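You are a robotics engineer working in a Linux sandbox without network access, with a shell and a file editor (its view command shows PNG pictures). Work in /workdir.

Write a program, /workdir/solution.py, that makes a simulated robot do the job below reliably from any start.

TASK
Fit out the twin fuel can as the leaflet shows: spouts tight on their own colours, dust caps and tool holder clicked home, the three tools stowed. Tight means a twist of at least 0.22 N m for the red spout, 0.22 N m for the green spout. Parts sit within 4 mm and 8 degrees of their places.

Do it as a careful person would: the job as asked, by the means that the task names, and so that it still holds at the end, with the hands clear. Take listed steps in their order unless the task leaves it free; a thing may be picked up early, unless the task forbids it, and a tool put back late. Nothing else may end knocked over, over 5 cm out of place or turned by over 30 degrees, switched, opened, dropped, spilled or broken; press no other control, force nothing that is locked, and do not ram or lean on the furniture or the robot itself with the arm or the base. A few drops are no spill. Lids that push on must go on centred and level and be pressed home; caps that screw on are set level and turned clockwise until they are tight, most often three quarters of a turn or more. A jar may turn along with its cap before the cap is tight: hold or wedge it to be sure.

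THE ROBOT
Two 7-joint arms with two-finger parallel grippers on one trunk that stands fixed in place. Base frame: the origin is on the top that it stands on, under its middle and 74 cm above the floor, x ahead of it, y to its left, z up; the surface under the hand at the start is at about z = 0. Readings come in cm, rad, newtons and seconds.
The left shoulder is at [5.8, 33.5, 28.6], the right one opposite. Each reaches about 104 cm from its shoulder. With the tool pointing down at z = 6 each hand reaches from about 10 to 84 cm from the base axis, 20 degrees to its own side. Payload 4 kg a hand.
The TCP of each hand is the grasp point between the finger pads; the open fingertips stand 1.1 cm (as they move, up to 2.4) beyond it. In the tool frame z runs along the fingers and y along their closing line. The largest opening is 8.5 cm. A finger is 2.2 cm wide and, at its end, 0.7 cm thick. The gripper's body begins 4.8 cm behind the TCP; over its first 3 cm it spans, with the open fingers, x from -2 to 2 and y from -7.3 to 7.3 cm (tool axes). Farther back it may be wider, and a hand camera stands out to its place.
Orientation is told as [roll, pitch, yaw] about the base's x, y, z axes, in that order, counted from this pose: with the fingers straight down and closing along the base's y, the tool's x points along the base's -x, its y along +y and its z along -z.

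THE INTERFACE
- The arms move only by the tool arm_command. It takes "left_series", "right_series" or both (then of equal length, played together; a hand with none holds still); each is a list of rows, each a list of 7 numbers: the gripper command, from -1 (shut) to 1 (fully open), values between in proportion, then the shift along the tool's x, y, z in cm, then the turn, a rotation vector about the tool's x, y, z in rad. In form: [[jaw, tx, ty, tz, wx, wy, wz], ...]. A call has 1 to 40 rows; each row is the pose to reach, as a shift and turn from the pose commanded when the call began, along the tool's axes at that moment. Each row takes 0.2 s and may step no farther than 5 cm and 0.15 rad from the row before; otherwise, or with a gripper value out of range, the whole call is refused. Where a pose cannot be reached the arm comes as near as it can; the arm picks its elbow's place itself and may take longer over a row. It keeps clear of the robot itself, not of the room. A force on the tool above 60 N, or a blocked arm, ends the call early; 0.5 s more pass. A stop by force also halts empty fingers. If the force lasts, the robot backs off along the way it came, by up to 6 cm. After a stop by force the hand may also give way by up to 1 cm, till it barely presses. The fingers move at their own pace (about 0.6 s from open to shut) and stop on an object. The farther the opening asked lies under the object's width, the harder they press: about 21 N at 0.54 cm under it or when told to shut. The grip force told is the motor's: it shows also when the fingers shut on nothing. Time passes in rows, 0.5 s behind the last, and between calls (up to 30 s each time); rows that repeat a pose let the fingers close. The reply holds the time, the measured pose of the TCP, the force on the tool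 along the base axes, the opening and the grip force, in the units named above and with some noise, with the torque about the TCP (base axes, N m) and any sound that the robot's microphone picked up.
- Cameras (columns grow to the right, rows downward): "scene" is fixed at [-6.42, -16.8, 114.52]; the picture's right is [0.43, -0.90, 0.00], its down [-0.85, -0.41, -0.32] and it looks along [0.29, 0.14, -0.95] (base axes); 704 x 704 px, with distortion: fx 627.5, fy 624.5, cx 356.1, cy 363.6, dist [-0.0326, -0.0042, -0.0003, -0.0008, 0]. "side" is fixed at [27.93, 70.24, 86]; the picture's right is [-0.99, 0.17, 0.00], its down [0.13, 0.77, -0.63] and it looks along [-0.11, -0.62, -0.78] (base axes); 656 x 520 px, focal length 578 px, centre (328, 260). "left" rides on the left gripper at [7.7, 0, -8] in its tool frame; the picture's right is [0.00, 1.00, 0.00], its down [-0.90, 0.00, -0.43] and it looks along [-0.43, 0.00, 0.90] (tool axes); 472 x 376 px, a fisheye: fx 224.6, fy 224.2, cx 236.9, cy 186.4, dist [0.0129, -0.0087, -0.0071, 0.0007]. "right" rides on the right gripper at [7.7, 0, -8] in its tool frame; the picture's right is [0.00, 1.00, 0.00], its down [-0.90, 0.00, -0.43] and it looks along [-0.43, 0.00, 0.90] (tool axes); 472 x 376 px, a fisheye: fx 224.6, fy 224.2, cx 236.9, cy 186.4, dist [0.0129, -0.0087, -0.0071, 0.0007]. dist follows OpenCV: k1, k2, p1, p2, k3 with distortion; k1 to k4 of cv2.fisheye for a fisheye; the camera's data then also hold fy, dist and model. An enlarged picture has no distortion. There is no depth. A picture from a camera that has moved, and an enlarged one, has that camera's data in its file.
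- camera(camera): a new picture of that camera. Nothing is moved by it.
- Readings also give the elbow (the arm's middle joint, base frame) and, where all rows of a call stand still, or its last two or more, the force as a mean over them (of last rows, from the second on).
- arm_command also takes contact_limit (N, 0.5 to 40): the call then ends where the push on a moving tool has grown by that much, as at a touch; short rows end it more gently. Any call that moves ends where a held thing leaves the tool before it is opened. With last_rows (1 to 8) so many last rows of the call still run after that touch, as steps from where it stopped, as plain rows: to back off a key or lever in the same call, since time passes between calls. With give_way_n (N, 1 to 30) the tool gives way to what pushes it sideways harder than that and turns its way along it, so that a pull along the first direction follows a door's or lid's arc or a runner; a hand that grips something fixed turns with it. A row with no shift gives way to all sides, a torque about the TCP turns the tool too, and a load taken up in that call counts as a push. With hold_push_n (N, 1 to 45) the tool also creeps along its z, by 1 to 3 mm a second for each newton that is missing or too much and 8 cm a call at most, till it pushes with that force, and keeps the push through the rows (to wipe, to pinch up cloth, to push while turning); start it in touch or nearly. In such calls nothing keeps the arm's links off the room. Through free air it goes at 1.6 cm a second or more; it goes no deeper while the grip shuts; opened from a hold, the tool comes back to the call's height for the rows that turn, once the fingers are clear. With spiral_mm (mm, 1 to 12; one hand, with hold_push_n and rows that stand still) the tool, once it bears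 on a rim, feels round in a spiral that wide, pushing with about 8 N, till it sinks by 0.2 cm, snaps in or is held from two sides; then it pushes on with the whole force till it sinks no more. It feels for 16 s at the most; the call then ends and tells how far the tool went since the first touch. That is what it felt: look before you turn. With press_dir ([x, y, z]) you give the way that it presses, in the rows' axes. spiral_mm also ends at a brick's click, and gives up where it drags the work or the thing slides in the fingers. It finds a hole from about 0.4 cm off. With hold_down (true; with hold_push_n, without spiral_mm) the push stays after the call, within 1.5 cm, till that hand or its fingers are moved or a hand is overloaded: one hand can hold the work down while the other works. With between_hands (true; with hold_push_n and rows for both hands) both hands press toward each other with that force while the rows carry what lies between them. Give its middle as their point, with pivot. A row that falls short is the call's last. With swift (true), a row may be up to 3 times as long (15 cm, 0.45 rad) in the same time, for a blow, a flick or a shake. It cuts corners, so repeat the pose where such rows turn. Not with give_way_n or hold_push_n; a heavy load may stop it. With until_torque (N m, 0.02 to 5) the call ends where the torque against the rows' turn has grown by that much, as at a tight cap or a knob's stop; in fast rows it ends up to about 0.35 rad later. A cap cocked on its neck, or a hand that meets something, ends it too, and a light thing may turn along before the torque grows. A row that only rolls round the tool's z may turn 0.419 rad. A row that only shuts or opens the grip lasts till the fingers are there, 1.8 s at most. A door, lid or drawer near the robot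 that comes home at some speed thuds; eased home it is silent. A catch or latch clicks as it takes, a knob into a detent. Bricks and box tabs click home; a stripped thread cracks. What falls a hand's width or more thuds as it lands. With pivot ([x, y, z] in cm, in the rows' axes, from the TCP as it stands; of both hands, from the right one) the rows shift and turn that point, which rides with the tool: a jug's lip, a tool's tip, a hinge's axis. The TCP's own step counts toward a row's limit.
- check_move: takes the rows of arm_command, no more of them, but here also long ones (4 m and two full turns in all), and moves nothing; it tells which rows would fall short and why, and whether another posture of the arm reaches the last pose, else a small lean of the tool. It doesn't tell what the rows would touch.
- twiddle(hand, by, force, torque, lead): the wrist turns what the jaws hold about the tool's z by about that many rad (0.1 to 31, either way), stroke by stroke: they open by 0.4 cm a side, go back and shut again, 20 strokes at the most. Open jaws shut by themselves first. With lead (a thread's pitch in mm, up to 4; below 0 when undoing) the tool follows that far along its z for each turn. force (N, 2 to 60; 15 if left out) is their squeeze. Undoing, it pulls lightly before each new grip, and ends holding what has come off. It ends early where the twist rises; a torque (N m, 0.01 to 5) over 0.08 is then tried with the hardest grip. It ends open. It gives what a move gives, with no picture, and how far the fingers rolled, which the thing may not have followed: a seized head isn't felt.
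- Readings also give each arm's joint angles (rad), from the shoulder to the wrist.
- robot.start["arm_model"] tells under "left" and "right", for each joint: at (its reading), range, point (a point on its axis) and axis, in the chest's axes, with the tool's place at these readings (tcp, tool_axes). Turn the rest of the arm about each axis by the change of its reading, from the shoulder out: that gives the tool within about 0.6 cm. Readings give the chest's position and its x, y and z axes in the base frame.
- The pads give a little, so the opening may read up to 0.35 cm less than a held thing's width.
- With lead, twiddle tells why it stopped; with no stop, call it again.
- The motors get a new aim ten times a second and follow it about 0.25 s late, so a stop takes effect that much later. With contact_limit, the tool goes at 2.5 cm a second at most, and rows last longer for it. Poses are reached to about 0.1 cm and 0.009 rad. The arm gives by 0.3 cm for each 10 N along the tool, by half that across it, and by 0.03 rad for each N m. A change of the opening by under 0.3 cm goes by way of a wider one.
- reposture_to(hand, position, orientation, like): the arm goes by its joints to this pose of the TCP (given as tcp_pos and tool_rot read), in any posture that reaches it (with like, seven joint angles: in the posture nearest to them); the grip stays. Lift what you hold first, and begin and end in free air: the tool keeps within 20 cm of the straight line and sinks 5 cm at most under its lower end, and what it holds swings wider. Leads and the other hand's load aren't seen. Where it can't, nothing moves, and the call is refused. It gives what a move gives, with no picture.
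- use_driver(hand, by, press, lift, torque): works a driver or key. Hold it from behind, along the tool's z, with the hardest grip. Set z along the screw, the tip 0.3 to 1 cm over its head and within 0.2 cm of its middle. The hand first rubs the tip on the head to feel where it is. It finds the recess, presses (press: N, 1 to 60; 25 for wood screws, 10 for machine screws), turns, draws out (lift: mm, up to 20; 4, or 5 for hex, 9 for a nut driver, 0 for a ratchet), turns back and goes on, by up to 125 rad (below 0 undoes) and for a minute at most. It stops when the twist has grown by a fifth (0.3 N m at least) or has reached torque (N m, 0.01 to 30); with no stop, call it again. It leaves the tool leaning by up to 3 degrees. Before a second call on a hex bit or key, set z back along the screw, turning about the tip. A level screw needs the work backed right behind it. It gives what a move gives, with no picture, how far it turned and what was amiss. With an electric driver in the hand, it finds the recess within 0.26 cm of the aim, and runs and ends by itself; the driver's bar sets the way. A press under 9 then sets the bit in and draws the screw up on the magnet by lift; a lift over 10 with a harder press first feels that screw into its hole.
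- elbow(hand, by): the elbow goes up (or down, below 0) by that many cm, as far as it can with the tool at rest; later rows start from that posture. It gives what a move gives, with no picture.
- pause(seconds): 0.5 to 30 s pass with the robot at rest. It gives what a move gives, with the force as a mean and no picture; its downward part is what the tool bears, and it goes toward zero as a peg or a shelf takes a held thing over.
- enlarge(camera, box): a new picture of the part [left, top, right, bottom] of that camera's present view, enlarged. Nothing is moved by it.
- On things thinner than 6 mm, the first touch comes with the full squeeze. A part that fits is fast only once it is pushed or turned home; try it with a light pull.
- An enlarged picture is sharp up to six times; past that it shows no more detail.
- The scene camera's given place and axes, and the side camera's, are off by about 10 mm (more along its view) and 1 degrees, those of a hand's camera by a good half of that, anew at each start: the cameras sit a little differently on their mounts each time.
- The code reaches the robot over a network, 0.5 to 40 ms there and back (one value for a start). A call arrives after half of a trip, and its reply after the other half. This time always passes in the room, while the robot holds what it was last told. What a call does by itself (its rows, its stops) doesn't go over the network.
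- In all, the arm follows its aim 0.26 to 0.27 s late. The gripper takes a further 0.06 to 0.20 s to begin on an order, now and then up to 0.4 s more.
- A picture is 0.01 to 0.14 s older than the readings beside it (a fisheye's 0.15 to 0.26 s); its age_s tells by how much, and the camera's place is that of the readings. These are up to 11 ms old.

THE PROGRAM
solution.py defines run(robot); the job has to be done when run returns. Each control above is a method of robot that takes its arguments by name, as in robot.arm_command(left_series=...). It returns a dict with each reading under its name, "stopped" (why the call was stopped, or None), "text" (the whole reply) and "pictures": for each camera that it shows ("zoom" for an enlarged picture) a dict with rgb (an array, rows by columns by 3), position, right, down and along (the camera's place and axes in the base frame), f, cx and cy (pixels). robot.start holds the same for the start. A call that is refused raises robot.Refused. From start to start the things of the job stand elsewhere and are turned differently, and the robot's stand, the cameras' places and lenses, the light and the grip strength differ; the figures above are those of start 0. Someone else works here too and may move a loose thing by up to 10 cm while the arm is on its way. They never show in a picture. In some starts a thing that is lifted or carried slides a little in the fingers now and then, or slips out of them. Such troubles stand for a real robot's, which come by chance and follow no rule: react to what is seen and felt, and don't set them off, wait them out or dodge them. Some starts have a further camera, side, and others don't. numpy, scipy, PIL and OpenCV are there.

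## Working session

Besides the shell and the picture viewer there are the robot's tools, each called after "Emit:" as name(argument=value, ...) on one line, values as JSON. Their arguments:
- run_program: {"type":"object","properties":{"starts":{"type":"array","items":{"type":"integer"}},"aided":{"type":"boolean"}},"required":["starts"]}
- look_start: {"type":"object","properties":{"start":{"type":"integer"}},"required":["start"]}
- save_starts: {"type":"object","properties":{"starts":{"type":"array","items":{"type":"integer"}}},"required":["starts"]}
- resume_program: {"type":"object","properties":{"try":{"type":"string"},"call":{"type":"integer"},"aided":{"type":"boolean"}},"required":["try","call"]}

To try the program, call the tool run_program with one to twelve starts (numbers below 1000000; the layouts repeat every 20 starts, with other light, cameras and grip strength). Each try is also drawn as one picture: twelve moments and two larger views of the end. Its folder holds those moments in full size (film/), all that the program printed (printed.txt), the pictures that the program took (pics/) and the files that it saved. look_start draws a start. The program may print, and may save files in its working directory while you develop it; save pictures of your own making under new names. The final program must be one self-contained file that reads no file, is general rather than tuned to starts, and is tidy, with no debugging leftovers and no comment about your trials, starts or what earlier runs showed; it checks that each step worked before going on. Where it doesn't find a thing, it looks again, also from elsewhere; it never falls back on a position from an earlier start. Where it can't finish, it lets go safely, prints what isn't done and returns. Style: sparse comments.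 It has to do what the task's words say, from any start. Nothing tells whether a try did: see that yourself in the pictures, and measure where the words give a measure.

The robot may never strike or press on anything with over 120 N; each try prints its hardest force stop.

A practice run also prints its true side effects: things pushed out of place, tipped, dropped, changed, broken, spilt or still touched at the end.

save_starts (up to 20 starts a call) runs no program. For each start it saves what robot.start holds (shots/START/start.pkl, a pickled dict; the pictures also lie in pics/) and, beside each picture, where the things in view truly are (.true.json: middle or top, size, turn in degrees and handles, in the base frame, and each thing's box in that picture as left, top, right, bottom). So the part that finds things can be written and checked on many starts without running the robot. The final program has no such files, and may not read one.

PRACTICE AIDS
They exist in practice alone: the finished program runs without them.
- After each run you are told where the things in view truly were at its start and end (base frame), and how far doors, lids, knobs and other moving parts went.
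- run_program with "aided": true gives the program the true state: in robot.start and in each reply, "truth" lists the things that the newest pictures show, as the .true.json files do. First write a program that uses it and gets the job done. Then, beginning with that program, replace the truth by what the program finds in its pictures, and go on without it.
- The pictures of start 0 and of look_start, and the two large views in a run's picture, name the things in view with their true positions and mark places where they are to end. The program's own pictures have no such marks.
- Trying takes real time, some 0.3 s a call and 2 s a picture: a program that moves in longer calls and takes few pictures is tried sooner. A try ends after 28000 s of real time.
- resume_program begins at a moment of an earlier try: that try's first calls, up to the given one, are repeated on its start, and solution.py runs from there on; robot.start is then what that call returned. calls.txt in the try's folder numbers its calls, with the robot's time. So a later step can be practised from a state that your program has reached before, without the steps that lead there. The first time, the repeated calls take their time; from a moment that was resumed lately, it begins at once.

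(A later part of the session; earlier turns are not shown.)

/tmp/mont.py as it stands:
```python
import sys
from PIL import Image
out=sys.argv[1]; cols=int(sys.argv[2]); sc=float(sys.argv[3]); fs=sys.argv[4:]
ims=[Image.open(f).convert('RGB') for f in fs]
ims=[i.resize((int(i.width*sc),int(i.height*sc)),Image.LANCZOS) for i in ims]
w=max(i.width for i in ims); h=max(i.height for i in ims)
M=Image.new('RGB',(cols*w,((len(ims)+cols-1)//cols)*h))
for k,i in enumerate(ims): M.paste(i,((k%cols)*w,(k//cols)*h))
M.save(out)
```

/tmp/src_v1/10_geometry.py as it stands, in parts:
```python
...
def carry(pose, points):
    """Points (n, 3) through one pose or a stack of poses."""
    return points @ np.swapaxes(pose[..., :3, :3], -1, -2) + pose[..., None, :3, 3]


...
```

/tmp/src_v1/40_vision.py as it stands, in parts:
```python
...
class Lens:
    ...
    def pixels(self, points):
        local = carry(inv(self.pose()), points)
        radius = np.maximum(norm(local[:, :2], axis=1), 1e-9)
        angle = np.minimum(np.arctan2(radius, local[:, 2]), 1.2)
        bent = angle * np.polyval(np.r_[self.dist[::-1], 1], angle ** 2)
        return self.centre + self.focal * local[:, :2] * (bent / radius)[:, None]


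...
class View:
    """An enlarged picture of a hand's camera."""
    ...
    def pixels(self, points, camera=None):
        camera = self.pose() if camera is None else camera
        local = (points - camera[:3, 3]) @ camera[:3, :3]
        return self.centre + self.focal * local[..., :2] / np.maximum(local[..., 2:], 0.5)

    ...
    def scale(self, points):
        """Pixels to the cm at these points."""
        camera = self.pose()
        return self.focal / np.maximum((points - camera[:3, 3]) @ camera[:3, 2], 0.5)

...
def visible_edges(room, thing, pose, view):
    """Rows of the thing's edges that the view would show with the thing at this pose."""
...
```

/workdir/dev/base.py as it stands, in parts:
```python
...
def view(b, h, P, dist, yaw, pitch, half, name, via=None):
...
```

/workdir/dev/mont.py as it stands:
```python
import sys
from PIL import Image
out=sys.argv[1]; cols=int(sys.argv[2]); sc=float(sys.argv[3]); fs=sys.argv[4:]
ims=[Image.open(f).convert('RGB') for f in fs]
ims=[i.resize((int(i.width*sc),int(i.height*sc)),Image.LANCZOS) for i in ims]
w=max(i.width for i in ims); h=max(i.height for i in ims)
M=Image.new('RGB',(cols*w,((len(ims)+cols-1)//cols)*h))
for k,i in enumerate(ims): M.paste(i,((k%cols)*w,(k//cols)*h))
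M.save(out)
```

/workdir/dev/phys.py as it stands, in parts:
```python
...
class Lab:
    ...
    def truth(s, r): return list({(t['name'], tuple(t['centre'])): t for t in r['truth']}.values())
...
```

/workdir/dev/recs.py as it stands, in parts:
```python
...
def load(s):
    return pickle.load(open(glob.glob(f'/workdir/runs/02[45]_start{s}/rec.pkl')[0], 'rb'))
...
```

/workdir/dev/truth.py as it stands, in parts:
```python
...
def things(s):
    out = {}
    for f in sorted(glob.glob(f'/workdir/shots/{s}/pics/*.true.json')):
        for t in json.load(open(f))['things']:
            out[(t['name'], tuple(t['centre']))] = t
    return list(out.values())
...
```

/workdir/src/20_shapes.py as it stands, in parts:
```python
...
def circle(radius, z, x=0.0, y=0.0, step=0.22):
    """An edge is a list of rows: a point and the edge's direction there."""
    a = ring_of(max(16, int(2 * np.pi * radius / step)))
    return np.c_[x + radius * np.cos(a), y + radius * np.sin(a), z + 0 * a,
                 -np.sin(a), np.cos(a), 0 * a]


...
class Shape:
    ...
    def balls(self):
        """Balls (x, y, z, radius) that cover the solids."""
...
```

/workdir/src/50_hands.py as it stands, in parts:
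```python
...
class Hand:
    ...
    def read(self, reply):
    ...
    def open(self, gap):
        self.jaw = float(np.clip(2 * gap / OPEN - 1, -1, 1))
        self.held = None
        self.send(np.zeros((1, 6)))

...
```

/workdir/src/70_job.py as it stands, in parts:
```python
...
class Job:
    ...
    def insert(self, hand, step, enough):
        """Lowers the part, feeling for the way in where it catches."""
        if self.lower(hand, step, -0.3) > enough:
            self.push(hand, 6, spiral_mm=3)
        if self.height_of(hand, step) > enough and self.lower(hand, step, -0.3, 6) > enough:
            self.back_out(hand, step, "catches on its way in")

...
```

View /tmp/m.png

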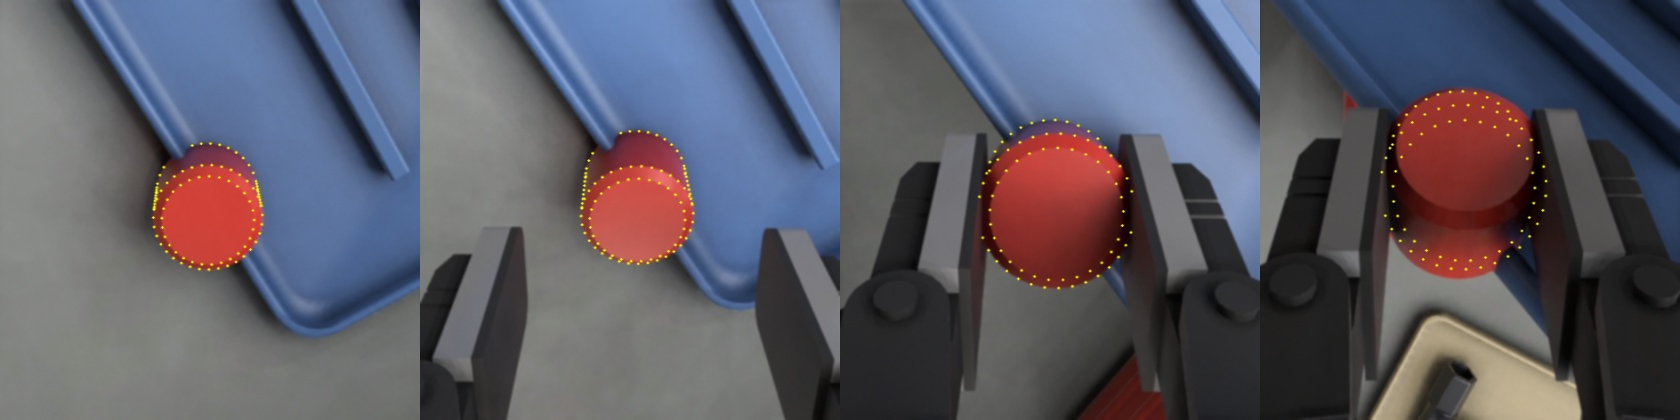

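```bash
cd /workdir && cat dev/truth.py dev/world.py; python - <<'E'
import sys; sys.path.insert(0,'/workdir/dev')
import truth
for s in range(20):
    ts=truth.things(s)
    print(s, [(t['name'][:9], t['centre'], t['tilt']) for t in ts if 'cap' in t['name']])
E
grep -E "identify" runs/030_start65/log.txt | head -14 | cut -c18-120
```

```text
import json, glob, pickle, numpy as np
def things(s):
    out = {}
    for f in sorted(glob.glob(f'/workdir/shots/{s}/pics/*.true.json')):
        for t in json.load(open(f))['things']:
            out[(t['name'], tuple(t['centre']))] = t
    return list(out.values())
if __name__ == '__main__':
    ab = {'twin fuel can':'can','sealing ring':'ring','neck strainer':'str','pocket wedge':'wed','timber crayon':'cray','black plug spanner':'span','red spout':'Rs','green spout':'Gs','red dust cap':'Rc','green dust cap':'Gc','tool holder':'hold','blue fittings tray':'BT','beige tool tray':'TT','fuel can leaflet':'leaf'}
    for s in range(20):
        T = sorted(things(s), key=lambda t: list(ab).index(t['name']) if t['name'] in ab else 99)
        print(s, ' '.join(f"{ab.get(t['name'],t['name'])}({t['centre'][0]:.0f},{t['centre'][1]:.0f}" + (f";{t['yaw']:.0f}" if ab.get(t['name']) in ('can','hold','BT','TT','wed','cray','span','leaf') else '') + ')' for t in T))
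def truth_pose(t):
    """dev only: model pose from a truth entry"""
    c = np.array(t['centre'], float); yaw = np.radians(t['yaw']); n = t['name']
    if n == 'twin fuel can': return shift(c[0], c[1], 0) @ turn('z', yaw) @ shift(0, 1.0, 0)
    if n == 'tool holder': return shift(*c) @ turn('z', yaw) @ shift(0, -0.45, -4.9)
    if n == 'pocket wedge': return shift(*c) @ turn('z', yaw) @ turn('x', np.radians(t['tilt'])) @ shift(z=-5.5)
    if n == 'timber crayon': return shift(*c) @ turn('z', yaw) @ turn('x', -np.radians(t['tilt'])) @ shift(z=-5.25)
    if n == 'black plug spanner': return shift(*c) @ turn('z', yaw) @ turn('x', np.radians(t['tilt'])) @ shift(0.48, 0, -8.05)
    if 'tray' in n or 'leaflet' in n: return shift(c[0], c[1], 0) @ turn('z', yaw)
    return shift(c[0], c[1], c[2] - t['size'][2] / 2)
def match_truth(job):
    """name in truth -> things of the job"""
    S = [s.thing for s in job.steps]
    return {'twin fuel can': [job.can], 'sealing ring': S[0:2], 'neck strainer': S[2:4], 'red spout': [S[4]], 'green spout': [S[5]],
            'red dust cap': [S[6]], 'green dust cap': [S[7]], 'tool holder': [S[8]], 'pocket wedge': [S[9]], 'timber crayon': [S[10]],
            'black plug spanner': [S[11]], 'blue fittings tray': [job.trays[0]], 'beige tool tray': [job.trays[1]], 'fuel can leaflet': [job.leaflet]}
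def set_truth(job, ts):
    m = {k: list(v) for k, v in match_truth(job).items()}
    for t in ts:
        if m.get(t['name']): m[t['name']].pop(0).put(truth_pose(t))
    wedge = job.steps[9].thing
    x = job.leaflet.pose[0, 3] + 11.9 if job.leaflet.pose is not None else round((wedge.middle()[0] + 40) / 5) * 5
    job.wall.put(shift(x, 0, 0) @ FACING)
    if job.trays[1].pose is None: job.trays[1].put(shift(*(wedge.middle()[:2] + [6.7, 6.7]), 0) @ FACING)
    job.unseen.put(None)
0 [('red dust ', [45.9, -3.6, 1.1], 0), ('green dus', [46.6, 7.0, 1.1], 0)]
1 [('red dust ', [47.5, 35.2, 1.5], 0), ('green dus', [62.0, 22.5, 1.1], 0)]
2 [('red dust ', [50.8, 15.8, 1.1], 0), ('green dus', [53.3, 26.2, 1.1], 0)]
3 [('red dust ', [35.0, 38.8, 1.1], 0), ('green dus', [26.5, 24.4, 1.5], 0)]
4 [('red dust ', [37.6, 33.1, 1.5], 0), ('green dus', [43.7, -8.3, 1.1], 0)]
5 [('red dust ', [22.2, 32.3, 1.6], 0), ('green dus', [56.4, 13.4, 1.1], 0)]
6 [('red dust ', [50.3, 28.7, 1.1], 0), ('green dus', [47.8, 6.4, 1.1], 0)]
7 [('red dust ', [33.7, 0.9, 1.1], 0), ('green dus', [13.2, 14.6, 1.1], 0)]
8 [('red dust ', [26.2, 19.1, 1.1], 0), ('green dus', [55.2, 32.2, 1.1], 0)]
9 [('red dust ', [55.4, 21.0, 1.1], 0), ('green dus', [52.4, 26.2, 1.1], 0)]
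10 [('red dust ', [45.1, 24.6, 1.5], 0), ('green dus', [35.5, 21.0, 1.5], 0)]
11 [('red dust ', [13.2, -2.5, 1.1], 0), ('green dus', [45.3, 7.5, 1.1], 0)]
12 [('red dust ', [49.8, 23.1, 1.1], 0), ('green dus', [43.7, 44.8, 1.1], 0)]
13 [('red dust ', [44.6, 11.5, 1.1], 0), ('green dus', [31.5, 20.6, 1.1], 0)]
14 [('red dust ', [4.2, 22.8, 1.1], 0), ('green dus', [22.4, 8.5, 1.1], 0)]
15 [('red dust ', [28.8, 44.3, 1.1], 0), ('green dus', [45.0, 40.3, 1.1], 0)]
16 [('red dust ', [43.9, 11.5, 1.1], 0), ('green dus', [50.4, 11.8, 1.1], 0)]
17 [('red dust ', [23.9, 19.6, 1.1], 0), ('green dus', [37.4, 35.8, 1.5], 0)]
18 [('red dust ', [43.4, 9.8, 1.1], 0), ('green dus', [34.8, 20.0, 1.5], 0)]
19 [('red dust ', [55.4, 13.4, 1.1], 0), ('green dus', [62.0, 20.7, 1.1], 0)]
identify can True [23.26 10.79 10.8 ]
identify blue tray True [36.41 37.25  0.6 ]
identify tool tray True [ 36.63 -19.45   1.  ]
identify tool holder True [ 45.06 -24.89   5.31]
identify spout of the red side True [43.01 41.46  5.36]
identify spout of the green side True [65.06 35.42  4.98]
identify spanner True [ 32.58 -12.53   1.56]
identify wedge True [ 29.71 -26.13   2.08]
identify strainer of the red side True [34.52 38.06  2.21]
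identify strainer of the green side True [56.85 40.4   1.8 ]
identify crayon True [ 29.33 -19.74   2.04]
identify sealing ring of the red side True [27.65 41.53  1.35]
identify sealing ring of the green side True [27.66 33.12  1.37]
identify dust cap of the red side True [22.29 32.16  1.67]
```

```bash
cd /workdir && awk '/install spanner/{f=1} f' runs/030_start78/log.txt | grep -v -E "SNAP|locate|fit.* (can|spanner) v[4-9]|!! (install|locate|fetch|bring|pass_over)" | cut -c1-5,16-215 | head -48
```

```text
 830  install spanner
 830   fetch spanner
 830    choose right lean -105 w 0.8 open 2.8 cost 0.2
 836     fit211 spanner v1 sup 0.90 n 179 mid [ 32.55 -21.68   2.01] tilt 94.3 x -88 z -178 moved 0.66 err [0.05 0.02 0.51] true tilt 90 yaw -88.0
 836     fit212 spanner v1 sup 0.90 n 179 mid [ 32.6  -21.68   2.22] tilt 95.5 x -88 z -178 moved 0.21 err [0.1  0.02 0.72] true tilt 90 yaw -88.0
 839     fit213 spanner v1 sup 0.87 n 145 mid [ 32.67 -21.66   2.15] tilt 94.6 x -88 z -178 moved 0.11 err [0.17 0.04 0.65] true tilt 90 yaw -88.0
 839     fit214 spanner v2 sup 0.91 n 325 mid [ 32.65 -21.67   2.11] tilt 94.3 x -88 z -178 moved 0.04 err [0.15 0.03 0.61] true tilt 90 yaw -88.0
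 847    take r [ 32.53 -22.21   3.92] tilt 11 F[ 0.14 -0.14 -0.02] T[-0.03  0.03  0.  ] gap 0.81 q7 -0.69 held [ 40.71 -21.8    2.68] tilt 94.1 grip 20.9
 848    arm_command ['heard: thud', 'stopped in row 6 (right hand): the held thing left the tool; the commanded pose is now the measured one']
 850  install spanner
 850    seek spanner
 862     identify spanner True [ 33.85 -21.49   1.47]
 862     inspect spanner
 868       fit217 spanner v2 sup 0.89 n 416 mid [ 33.92 -21.44   1.6 ] tilt 91.0 x -87 z -177 moved 0.15 err [ 0.12 -0.04  0.1 ] true tilt 90 yaw -87.0
 868   fetch spanner
 868    choose right lean -105 w 0.8 open 2.8 cost 0.3
 873     fit218 spanner v1 sup 0.90 n 179 mid [ 33.89 -21.43   2.06] tilt 94.4 x -87 z -177 moved 0.72 err [ 0.09 -0.03  0.56] true tilt 90 yaw -87.0
 873     fit219 spanner v1 sup 0.91 n 179 mid [ 33.93 -21.44   2.28] tilt 95.6 x -87 z -177 moved 0.22 err [ 0.13 -0.04  0.78] true tilt 90 yaw -87.0
 876     fit220 spanner v1 sup 0.89 n 145 mid [ 33.89 -21.42   2.18] tilt 95.3 x -87 z -177 moved 0.10 err [ 0.09 -0.02  0.68] true tilt 90 yaw -87.0
 876     fit221 spanner v2 sup 0.92 n 325 mid [ 33.89 -21.43   2.12] tilt 94.8 x -87 z -177 moved 0.07 err [ 0.09 -0.03  0.62] true tilt 90 yaw -87.0
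 884    take r [ 33.77 -21.98   3.91] tilt 11 F[0.14 0.14 0.09] T[ 0.06  0.01 -0.01] gap 0.8 q7 -0.11 held [ 41.97 -21.49   2.77] tilt 94.8 grip 20.7
 885    arm_command ['stopped in row 6 (right hand): the held thing left the tool; the commanded pose is now the measured one']
 887  install spanner
 887    seek spanner
 899     identify spanner True [ 34.86 -21.43   1.51]
 899     inspect spanner
 905       fit224 spanner v2 sup 0.90 n 415 mid [ 34.92 -21.41   1.53] tilt 90.6 x -87 z -177 moved 0.07 err [ 0.12 -0.01  0.03] true tilt 90 yaw -87.0
 905   fetch spanner
 905     !! choose no hand can bring the spanner to its place
 905  install spanner
 905    inspect spanner
 911      fit225 spanner v2 sup 0.91 n 415 mid [ 34.91 -21.43   1.56] tilt 90.6 x -87 z -177 moved 0.04 err [ 0.11 -0.03  0.06] true tilt 90 yaw -87.0
 911   fetch spanner
 911     !! choose no hand can bring the spanner to its place
 911  install spanner
 911    inspect spanner
 917      fit226 spanner v2 sup 0.91 n 415 mid [ 34.92 -21.41   1.55] tilt 90.6 x -87 z -177 moved 0.02 err [ 0.12 -0.01  0.05] true tilt 90 yaw -87.0
 917   fetch spanner
 917     !! choose no hand can bring the spanner to its place
 917  install spanner
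 917    inspect spanner
 923      fit227 spanner v2 sup 0.91 n 416 mid [ 34.92 -21.42   1.55] tilt 90.6 x -87 z -177 moved 0.01 err [ 0.12 -0.02  0.05] true tilt 90 yaw -87.0
 923   fetch spanner
 923     !! choose no hand can bring the spanner to its place
 923  install spanner
 923    inspect spanner
 929      fit228 spanner v2 sup 0.92 n 416 mid [ 34.93 -21.43   1.56] tilt 90.6 x -87 z -177 moved 0.02 err [ 0.13 -0.03  0.06] true tilt 90 yaw -87.0
 929   fetch spanner
```

```bash
cd /workdir && awk '/install spanner/{f=1} f' runs/030_start73/log.txt | grep -v -E "SNAP|locate|fit.* (can|spanner) v[4-9]|!! (install|locate|fetch|bring|pass_over)" | cut -c1-5,16-215 | head -32;  grep -E "!!" runs/030_start73/log.txt | grep -v "install" | cut -c1-120 | head -12
```

```text
 895  install spanner
 895   fetch spanner
 895    choose right lean -105 w 0.8 open 2.8 cost 0.3
 901     fit219 spanner v1 sup 0.88 n 179 mid [ 32.62 -17.48   2.1 ] tilt 94.3 x -90 z -180 moved 0.61 err [ 0.02 -0.08  0.6 ] true tilt 90 yaw -90.0
 901     fit220 spanner v1 sup 0.88 n 179 mid [ 32.64 -17.48   2.27] tilt 95.3 x -90 z -180 moved 0.18 err [ 0.04 -0.08  0.77] true tilt 90 yaw -90.0
 904     fit221 spanner v1 sup 0.83 n 145 mid [ 32.61 -17.51   2.03] tilt 94.1 x -90 z -180 moved 0.04 err [ 0.01 -0.11  0.53] true tilt 90 yaw -90.0
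 904     fit222 spanner v2 sup 0.88 n 325 mid [ 32.62 -17.49   2.11] tilt 94.5 x -90 z -180 moved 0.08 err [ 0.02 -0.09  0.61] true tilt 90 yaw -90.0
 916    take r [ 32.43 -18.08   3.81] tilt 11 F[-0.04  0.16 -0.05] T[-0.02  0.02 -0.02] gap 0.79 q7 -0.78 held [ 40.65 -17.97   2.69] tilt 94.4 grip 30.4
 920     fit223 spanner v2 sup 0.17 n 165 mid [ 32.84 -17.61  14.15] tilt 94.5 x -90 z -180 moved 0.20 err [ 0.04 -0.11  1.05] true tilt 138 yaw -91.0
 920     fit224 spanner v2 sup 0.30 n 152 mid [ 31.98 -17.67  14.9 ] tilt 109.4 x -90 z 179 moved 1.04 err [-0.82 -0.17  1.8 ] true tilt 138 yaw -91.0
 920     !! feel the spanner is not seen in the fingers
 920  install spanner
 920   pass_over right spanner
 922    reposture_to ['heard: thud', 'stopped (right hand): the held thing left the tool; the commanded pose is now the measured one']
 923  install spanner
 923    seek spanner
 935     identify spanner True [ 46.91 -15.96   1.71]
 935     inspect spanner
 942       fit227 spanner v2 sup 0.54 n 383 mid [ 47.04 -16.03   1.56] tilt 92.0 x 40 z 131 moved 0.14 err [-0.96 -0.43 -0.04] true tilt 89 yaw -139.0
 942      confirm FAILED spanner
 972     identify spanner True [ 46.87 -15.98   1.64]
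 972     inspect spanner
 980       fit230 spanner v2 sup 0.50 n 366 mid [ 47.15 -16.06   1.14] tilt 88.4 x 41 z 131 moved 0.07 err [-0.85 -0.46 -0.46] true tilt 89 yaw -139.0
 980      confirm FAILED spanner
1010     identify spanner True [ 47.82 -15.8    1.47]
1010     inspect spanner
1017       fit233 spanner v2 sup 0.81 n 399 mid [ 47.94 -15.73   1.53] tilt 89.0 x -139 z 131 moved 0.11 err [-0.06 -0.13 -0.07] true tilt 89 yaw -139.0
1017   fetch spanner
1017    choose right lean 90 w 0.8 open 2.8 cost 0.3
1022     fit234 spanner v1 sup 0.70 n 193 mid [ 47.93 -15.68   1.79] tilt 89.4 x -139 z 131 moved 0.05 err [-0.07 -0.08  0.19] true tilt 89 yaw -139.0
1022     fit235 spanner v1 sup 0.68 n 186 mid [ 47.96 -15.65   2.09] tilt 91.5 x -139 z 132 moved 0.07 err [-0.04 -0.05  0.49] true tilt 89 yaw -139.0
1025     fit236 spanner v1 sup 0.70 n 189 mid [ 47.98 -15.66   2.  ] tilt 92.3 x -139 z 131 moved 0.17 err [-0.02 -0.06  0.4 ] true tilt 89 yaw -139.0
 404  665 1399    !! fetch the right arm fell short
 583  960 1980    !! bring the can is not where it was
 630 1054 2167     !! choose no hand can bring the dust cap of the green side to its place
 630 1054 2167    !! fetch no hand can bring the dust cap of the green side to its place
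 920 1535 3050     !! feel the spanner is not seen in the fingers
 920 1535 3050    !! fetch the spanner is not seen in the fingers
 922 1541 3062    !! pass_over the spanner left the fingers
1057 1839 3452     !! take the spanner left the fingers
1057 1839 3452    !! pass_over the spanner left the fingers
1141 2061 3890     !! seek the spanner is nowhere to be seen
1141 2061 3890    !! locate the spanner is nowhere to be seen
1196 2227 4274     !! seek no free way for the right arm
```

```bash
cd /workdir/runs/030_start78 && python - <<'E'
import pickle,cv2,glob,numpy as np,json,os
d=pickle.load(open('fits/214.pkl','rb')); print([v[0] for v in d['views']], d['truth'])
fs=sorted(glob.glob('pics/*_zoom.png'),key=lambda p:int(os.path.basename(p).split('_')[0])); print([os.path.basename(f)[:4] for f in fs if 800<int(os.path.basename(f).split('_')[0])<880])
E
python ../../dev/mont.py /tmp/m.png 2 1.0 fits/214.jpg fits/217.jpg
```

```text
[836, 839] [{'name': 'black plug spanner', 'centre': [32.5, -21.7, 1.5], 'size': [5.8, 2.2, 16.1], 'yaw': -88.0, 'tilt': 90, 'foot_top_z': [0.2, 2.8]}]
['801_', '807_', '810_', '818_', '821_', '832_', '833_', '840_', '841_', '856_', '857_', '862_', '863_', '864_', '865_', '868_', '869_', '870_', '871_']
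```

View /tmp/m.png

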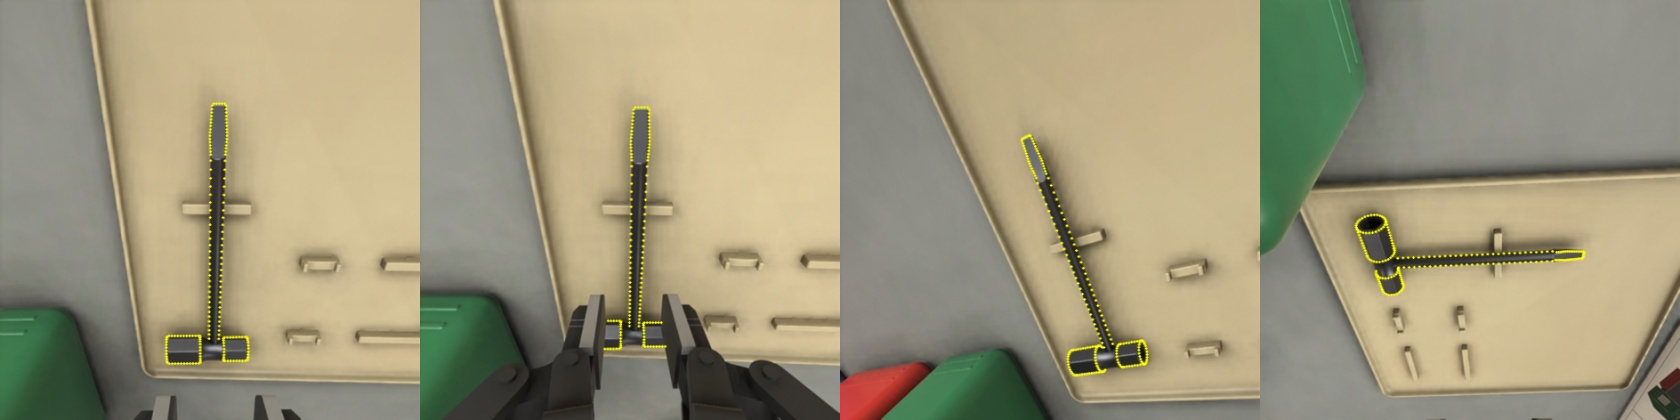

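```bash
cd /workdir && awk '/install spanner/{f=1} f' runs/030_start63/log.txt | grep -E "fit|take|feel|choose" | cut -c1-5,16-200 | head -20; echo; awk '/install spanner/{f=1} f' runs/030_start61/log.txt | grep -E "spanner v|take|feel|choose|lower" | cut -c1-5,16-200 | tail -19
```

```text
 888    choose left lean 105 w 0.8 open 2.8 cost 0.4
 897     fit228 spanner v1 sup 0.87 n 180 mid [ 22.61 -23.03   1.44] tilt 90.8 x -88 z -178 moved 0.03 err [ 0.11  0.07 -0.06] true tilt 90 yaw -88.0
 897     fit229 spanner v1 sup 0.88 n 180 mid [ 22.61 -23.03   1.48] tilt 90.7 x -88 z -178 moved 0.04 err [ 0.11  0.07 -0.02] true tilt 90 yaw -88.0
 900     fit230 spanner v1 sup 0.86 n 183 mid [ 22.6  -23.02   1.45] tilt 91.1 x -88 z -178 moved 0.02 err [ 0.1   0.08 -0.05] true tilt 90 yaw -88.0
 900     fit231 spanner v2 sup 0.89 n 363 mid [ 22.61 -23.04   1.43] tilt 91.0 x -88 z -178 moved 0.03 err [ 0.11  0.06 -0.07] true tilt 90 yaw -88.0
 908    take l [ 22.55 -23.69   3.1 ] tilt 15 F[ 0.24 -0.14  0.27] T[-0.01  0.02  0.  ] gap 0.81 q7 1.81 held [ 30.65 -23.28   1.45] tilt 90.6 grip 33.2
 912     fit232 spanner v2 sup 0.74 n 243 mid [ 22.47 -22.93  13.35] tilt 91.5 x -88 z -179 moved 0.09 err [-0.03 -0.03 -0.05] true tilt 90 yaw -88.0
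 912     fit233 spanner v2 sup 0.74 n 243 mid [ 22.47 -22.93  13.35] tilt 91.5 x -88 z -179 moved 0.09 err [-0.03 -0.03 -0.05] true tilt 90 yaw -88.0
 912    feel [-8.17  0.02 -0.53] l [ 22.49 -23.58  14.99] tilt 15 F[ 0.43 -0.02 -1.21] T[-0.01 -0.03  0.02] gap 0.81 q7 1.78 held [ 30.53 -23.21  13.51] tilt 91.5
 920     fit234 spanner v2 sup 0.74 n 247 mid [38.99 -3.44 40.66] tilt 88.4 x 2 z -90 moved 0.06 err [ 0.09 -0.04 -0.04] true tilt 87 yaw 2.0
 920     fit235 spanner v2 sup 0.83 n 239 mid [39.51 -3.49 40.1 ] tilt 83.8 x 2 z -94 moved 0.81 err [ 0.61 -0.09 -0.6 ] true tilt 87 yaw 2.0
 920    feel [-8.56  0.06  1.07] l [38.11 -3.37 42.23] tilt 48 F[-0.18 -0.16 -1.06] T[ 0.09  0.05 -0.03] gap 0.81 q7 -0.11 held [40.4   4.5  39.56] tilt 83.8
 930    take r [ 37.93 -11.91  40.13] tilt 84 F[-1.19  0.22  0.92] T[ 0.02 -0.02 -0.06] gap 2.16 q7 -1.48 held [40.29  4.53 39.61] tilt 83.8 grip 32.6
 937     fit236 spanner v2 sup 0.42 n 244 mid [39.26 -3.35 39.97] tilt 82.5 x 6 z -91 moved 0.27 err [ 0.26  0.05 -0.63] true tilt 88 yaw 2.0
 937     fit237 spanner v2 sup 0.43 n 244 mid [39.26 -3.35 39.97] tilt 82.5 x 6 z -91 moved 0.27 err [ 0.26  0.05 -0.63] true tilt 88 yaw 2.0
 937     !! feel the spanner is not seen in the fingers
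 944     fit238 spanner v2 sup 0.44 n 244 mid [44.05 -1.01 30.72] tilt 3.0 x 113 z 76 moved 0.29 err [ 0.65 -0.01 -0.18] true tilt 6 yaw 113.0
 944     fit239 spanner v2 sup 0.52 n 253 mid [44.36 -1.58 30.87] tilt 7.0 x 113 z 102 moved 0.83 err [ 0.96 -0.58 -0.03] true tilt 6 yaw 113.0
 944    feel [-0.1   0.28 16.5 ] r [44.7  -1.96 39.32] tilt 0 F[ 0.06  0.13 -0.26] T[-0.02  0.   -0.03] gap 2.16 q7 -1.84 held [44.39 -2.11 22.82] tilt 7.0
 946     fit240 can v2 sup 0.81 n 1319 mid [34.26  0.41 10.8 ] tilt 0.0 x 113 z 124 moved 0.03 err [0.12 0.05 0.17] true tilt 0 yaw 113.0

 882     fit219 spanner v2 sup 0.89 n 171 mid [ 32.61 -22.33  13.82] tilt 91.9 x -90 z -180 moved 0.14 err [ 0.01 -0.03  0.32] true tilt 90 yaw -90.0
 882     fit220 spanner v2 sup 0.90 n 167 mid [ 32.62 -22.33  13.77] tilt 92.4 x -90 z -180 moved 0.18 err [ 0.02 -0.03  0.27] true tilt 90 yaw -90.0
 882    feel [ 6.91 -0.08  0.25] r [ 33.94 -22.91  15.72] tilt 12 F[ 0.   -0.18 -1.21] T[ 0.02 -0.07 -0.04] gap 0.79 q7 -0.55 held [ 40.66 -22.75  14.06] tilt 91.9
 890     fit221 spanner v2 sup 0.89 n 171 mid [42.63 -5.5  37.74] tilt 42.2 x 180 z 89 moved 0.39 err [-0.07  0.1   0.14] true tilt 43 yaw 180.0
 890     fit222 spanner v2 sup 0.85 n 170 mid [42.65 -5.56 38.  ] tilt 44.7 x 180 z 89 moved 0.38 err [-0.05  0.04  0.4 ] true tilt 43 yaw 180.0
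 890    feel [6.83 0.03 0.83] r [42.15 -8.2  38.1 ] tilt 60 F[ 0.1   0.04 -1.25] T[-0.08  0.03 -0.01] gap 0.79 q7 -1.25 held [ 42.05 -10.9   31.78] tilt 42.2
 898    take l [44.03  0.21 43.98] tilt 42 F[-0.67 -0.03 -0.16] T[-0.08  0.05 -0.1 ] gap 2.2 q7 -0.39 held [ 42.02 -10.9   31.72] tilt 42.2 grip 33.5
 904     fit223 spanner v2 sup 0.53 n 236 mid [42.38 -5.77 37.4 ] tilt 42.3 x 179 z 88 moved 0.43 err [-0.32 -0.17 -0.2 ] true tilt 43 yaw 180.0
 904     fit224 spanner v2 sup 0.50 n 238 mid [42.29 -5.74 37.42] tilt 42.3 x 179 z 86 moved 0.46 err [-0.41 -0.14 -0.18] true tilt 43 yaw 180.0
 904    feel [-2.05 -0.03 16.94] l [44.02  0.2  43.96] tilt 42 F[ 0.05 -0.05  0.04] T[ 0.04 -0.03  0.02] gap 2.2 q7 -0.39 held [ 41.75 -11.17  31.45] tilt 42.3
 910     fit225 spanner v2 sup 0.60 n 235 mid [29.31 -6.04 30.63] tilt 1.7 x 12 z -159 moved 0.51 err [ 0.71  0.16 -0.47] true tilt 1 yaw 12.0
 910     fit226 spanner v2 sup 0.52 n 235 mid [29.53 -5.99 30.55] tilt 2.9 x 12 z -165 moved 0.74 err [ 0.93  0.21 -0.55] true tilt 1 yaw 12.0
 910    feel [-2.79 -0.03 17.13] l [27.47 -6.45 39.76] tilt 1 F[-0.17 -0.05 -1.  ] T[-0.02  0.03 -0.04] gap 2.2 q7 1.85 held [30.   -5.86 22.6 ] tilt 1.7
 916     fit228 spanner v2 sup 0.58 n 241 mid [29.34 -6.1  27.52] tilt 0.3 x 12 z 80 moved 0.02 err [ 0.74  0.1  -0.48] true tilt 3 yaw 13.0
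 916     fit229 spanner v2 sup 0.62 n 242 mid [29.69 -6.04 27.39] tilt 2.2 x 13 z 173 moved 0.36 err [ 1.09  0.16 -0.61] true tilt 3 yaw 13.0
 916    feel [-2.77 -0.06 17.12] l [27.77 -6.38 36.69] tilt 2 F[-0.09 -0.1  -1.11] T[ 0.01 -0.01 -0.02] gap 2.14 q7 1.86 held [29.79 -6.04 19.46] tilt 0.3
 920   lower -> 8.67 l [27.76 -6.56 35.04] tilt 2 F[ 0.4  0.2 -0.2] T[ 0.03 -0.01  0.  ] gap 2.14 q7 1.85 held [29.81 -6.09 17.82] tilt 0.1
 926    fit232 spanner v2 sup 0.30 n 222 mid [29.48 -6.04 17.32] tilt 2.7 x 12 z -179 moved 0.23 err [0.38 0.26 0.12] true tilt 2 yaw 14.0
 941      fit234 spanner v2 sup 0.67 n 255 mid [29.06 -6.37 17.19] tilt 0.6 x 15 z -134 moved 0.13 err [-0.04 -0.07 -0.01] true tilt 2 yaw 14.0
```

```bash
cd /workdir && python dev/mont.py /tmp/m.png 2 0.9 runs/030_start61/fits/223.jpg runs/030_start61/fits/228.jpg runs/030_start63/fits/235.jpg runs/030_start63/fits/236.jpg
```

```text
(no output)
```

View /tmp/m.png

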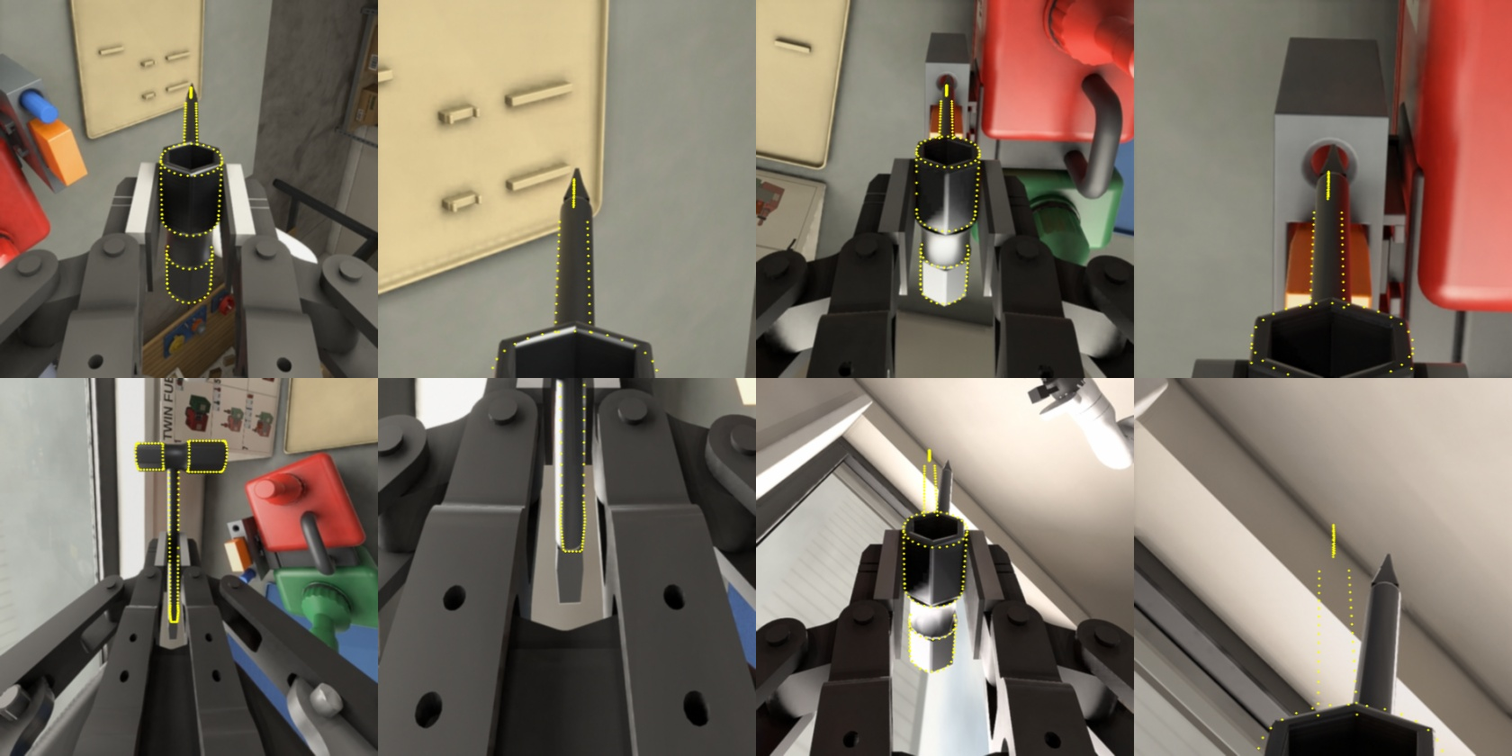

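```bash
cd /workdir && cat > dev/off.py <<'E'
"""offline access to the fits of a run"""
import sys, glob, pickle, json, os, time
sys.path.insert(0, '/workdir/dev')
src = ''.join(open(p).read() + '\n' for p in sorted(glob.glob('/workdir/src/*.py')))
tmp = '/tmp/off_src_%d.py' % os.getpid(); open(tmp, 'w').write(src); exec(compile(src, tmp, 'exec'))
np.set_printoptions(precision=2, suppress=True, linewidth=200)
_start = pickle.load(open('/workdir/shots/0/start.pkl', 'rb'))
class R0: start = _start
@functools.cache
def pic_files(run):
    calls = [int(l.split()[0]) for l in open(f'/workdir/runs/{run}/calls.txt') if l.split()[-1] == 'enlarge']
    files = sorted(glob.glob(f'/workdir/runs/{run}/pics/*_zoom.png'), key=lambda p: int(os.path.basename(p).split('_')[0]))
    assert len(calls) == len(files), (len(calls), len(files))
    return dict(zip(calls, files))
def load_view(run, index, balls, carried, error, by):
    f = pic_files(run)[index]; p = json.load(open(f[:-3] + 'json')); p['rgb'] = cv2.imread(f)[:, :, ::-1]
    class L: pass
    L.error = error
    v = View(p, L, balls.astype(float), {by[n]: q for n, q in carried.items()}); v.index = index; v.raw = p['rgb']
    return v
def load_fit(run, n):
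    d = pickle.load(open(f'/workdir/runs/{run}/fits/{n}.pkl', 'rb'))
    job = Job(R0); by = {t.name: t for t in job.room.things}
    for name, t in by.items():
        t.pose, t.seat = d['things'][name]
        if t.seat is not None: job.can.riders.append(t)
    d['views'] = [load_view(run, *v, by) for v in d['views']]
    d['job'], d['thing'] = job, by[d['thing']]
    return d
def overlay(view, room, thing, pose, size=420, crop=None, zoom=1):
    im = np.ascontiguousarray(view.raw[:, :, ::-1])
    im = cv2.resize(im, None, fx=zoom, fy=zoom, interpolation=cv2.INTER_CUBIC)
    rows = visible_edges(room, thing, pose, view)
    px = (view.pixels(carry(pose, rows[:, :3])) + 0.5) * zoom - 0.5
    for u, v in px: cv2.circle(im, (int(round(u * 16)), int(round(v * 16))), 18, (0, 255, 255), -1, cv2.LINE_AA, 4)
    if crop is not None:
        c = (view.pixels(carry(pose, np.array([crop[:3]], float)))[0] * zoom).astype(int); r = int(crop[3] * view.scale(carry(pose, np.array([crop[:3]], float)))[0] * zoom)
        im = cv2.getRectSubPix(im, (2 * r, 2 * r), tuple(map(float, c)))
    return cv2.resize(im, (size, size), interpolation=cv2.INTER_AREA)
def sheet(images, cols, path='/tmp/m.png'):
    images = list(images); images += [0 * images[0]] * (-len(images) % cols)
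    cv2.imwrite(path, np.vstack([np.hstack(images[i:i + cols]) for i in range(0, len(images), cols)]))
E
export OMP_NUM_THREADS=1 OPENBLAS_NUM_THREADS=1; cat > /tmp/a.py <<'E'
exec(open('/workdir/dev/off.py').read())
ims=[]
for run,n,k,crop in (('030_start63',234,1,(0,0,1.5,2)),('030_start61',219,1,(0,0,1.5,2.5)),('030_start61',221,1,(0,0,1.5,2.5)),('030_start78',217,1,(0,0,1.5,2.5)),('030_start63',234,0,(-0.5,0,15,3.5)),('030_start78',217,1,(-0.5,0,15,3.5)),('030_start78',217,0,(-0.5,0,15,3.5)),('030_start61',223,0,(-0.5,0,15,3.2))):
    d=load_fit(run,n); v=d['views'][k]; v.raw=(255*(v.raw/255.)**0.6).astype('u1')
    ims.append(overlay(v,d['job'].room,d['thing'],d['result'],400,crop,4))
sheet(ims,4)
E
python /tmp/a.py
```

```text
(no output)
```

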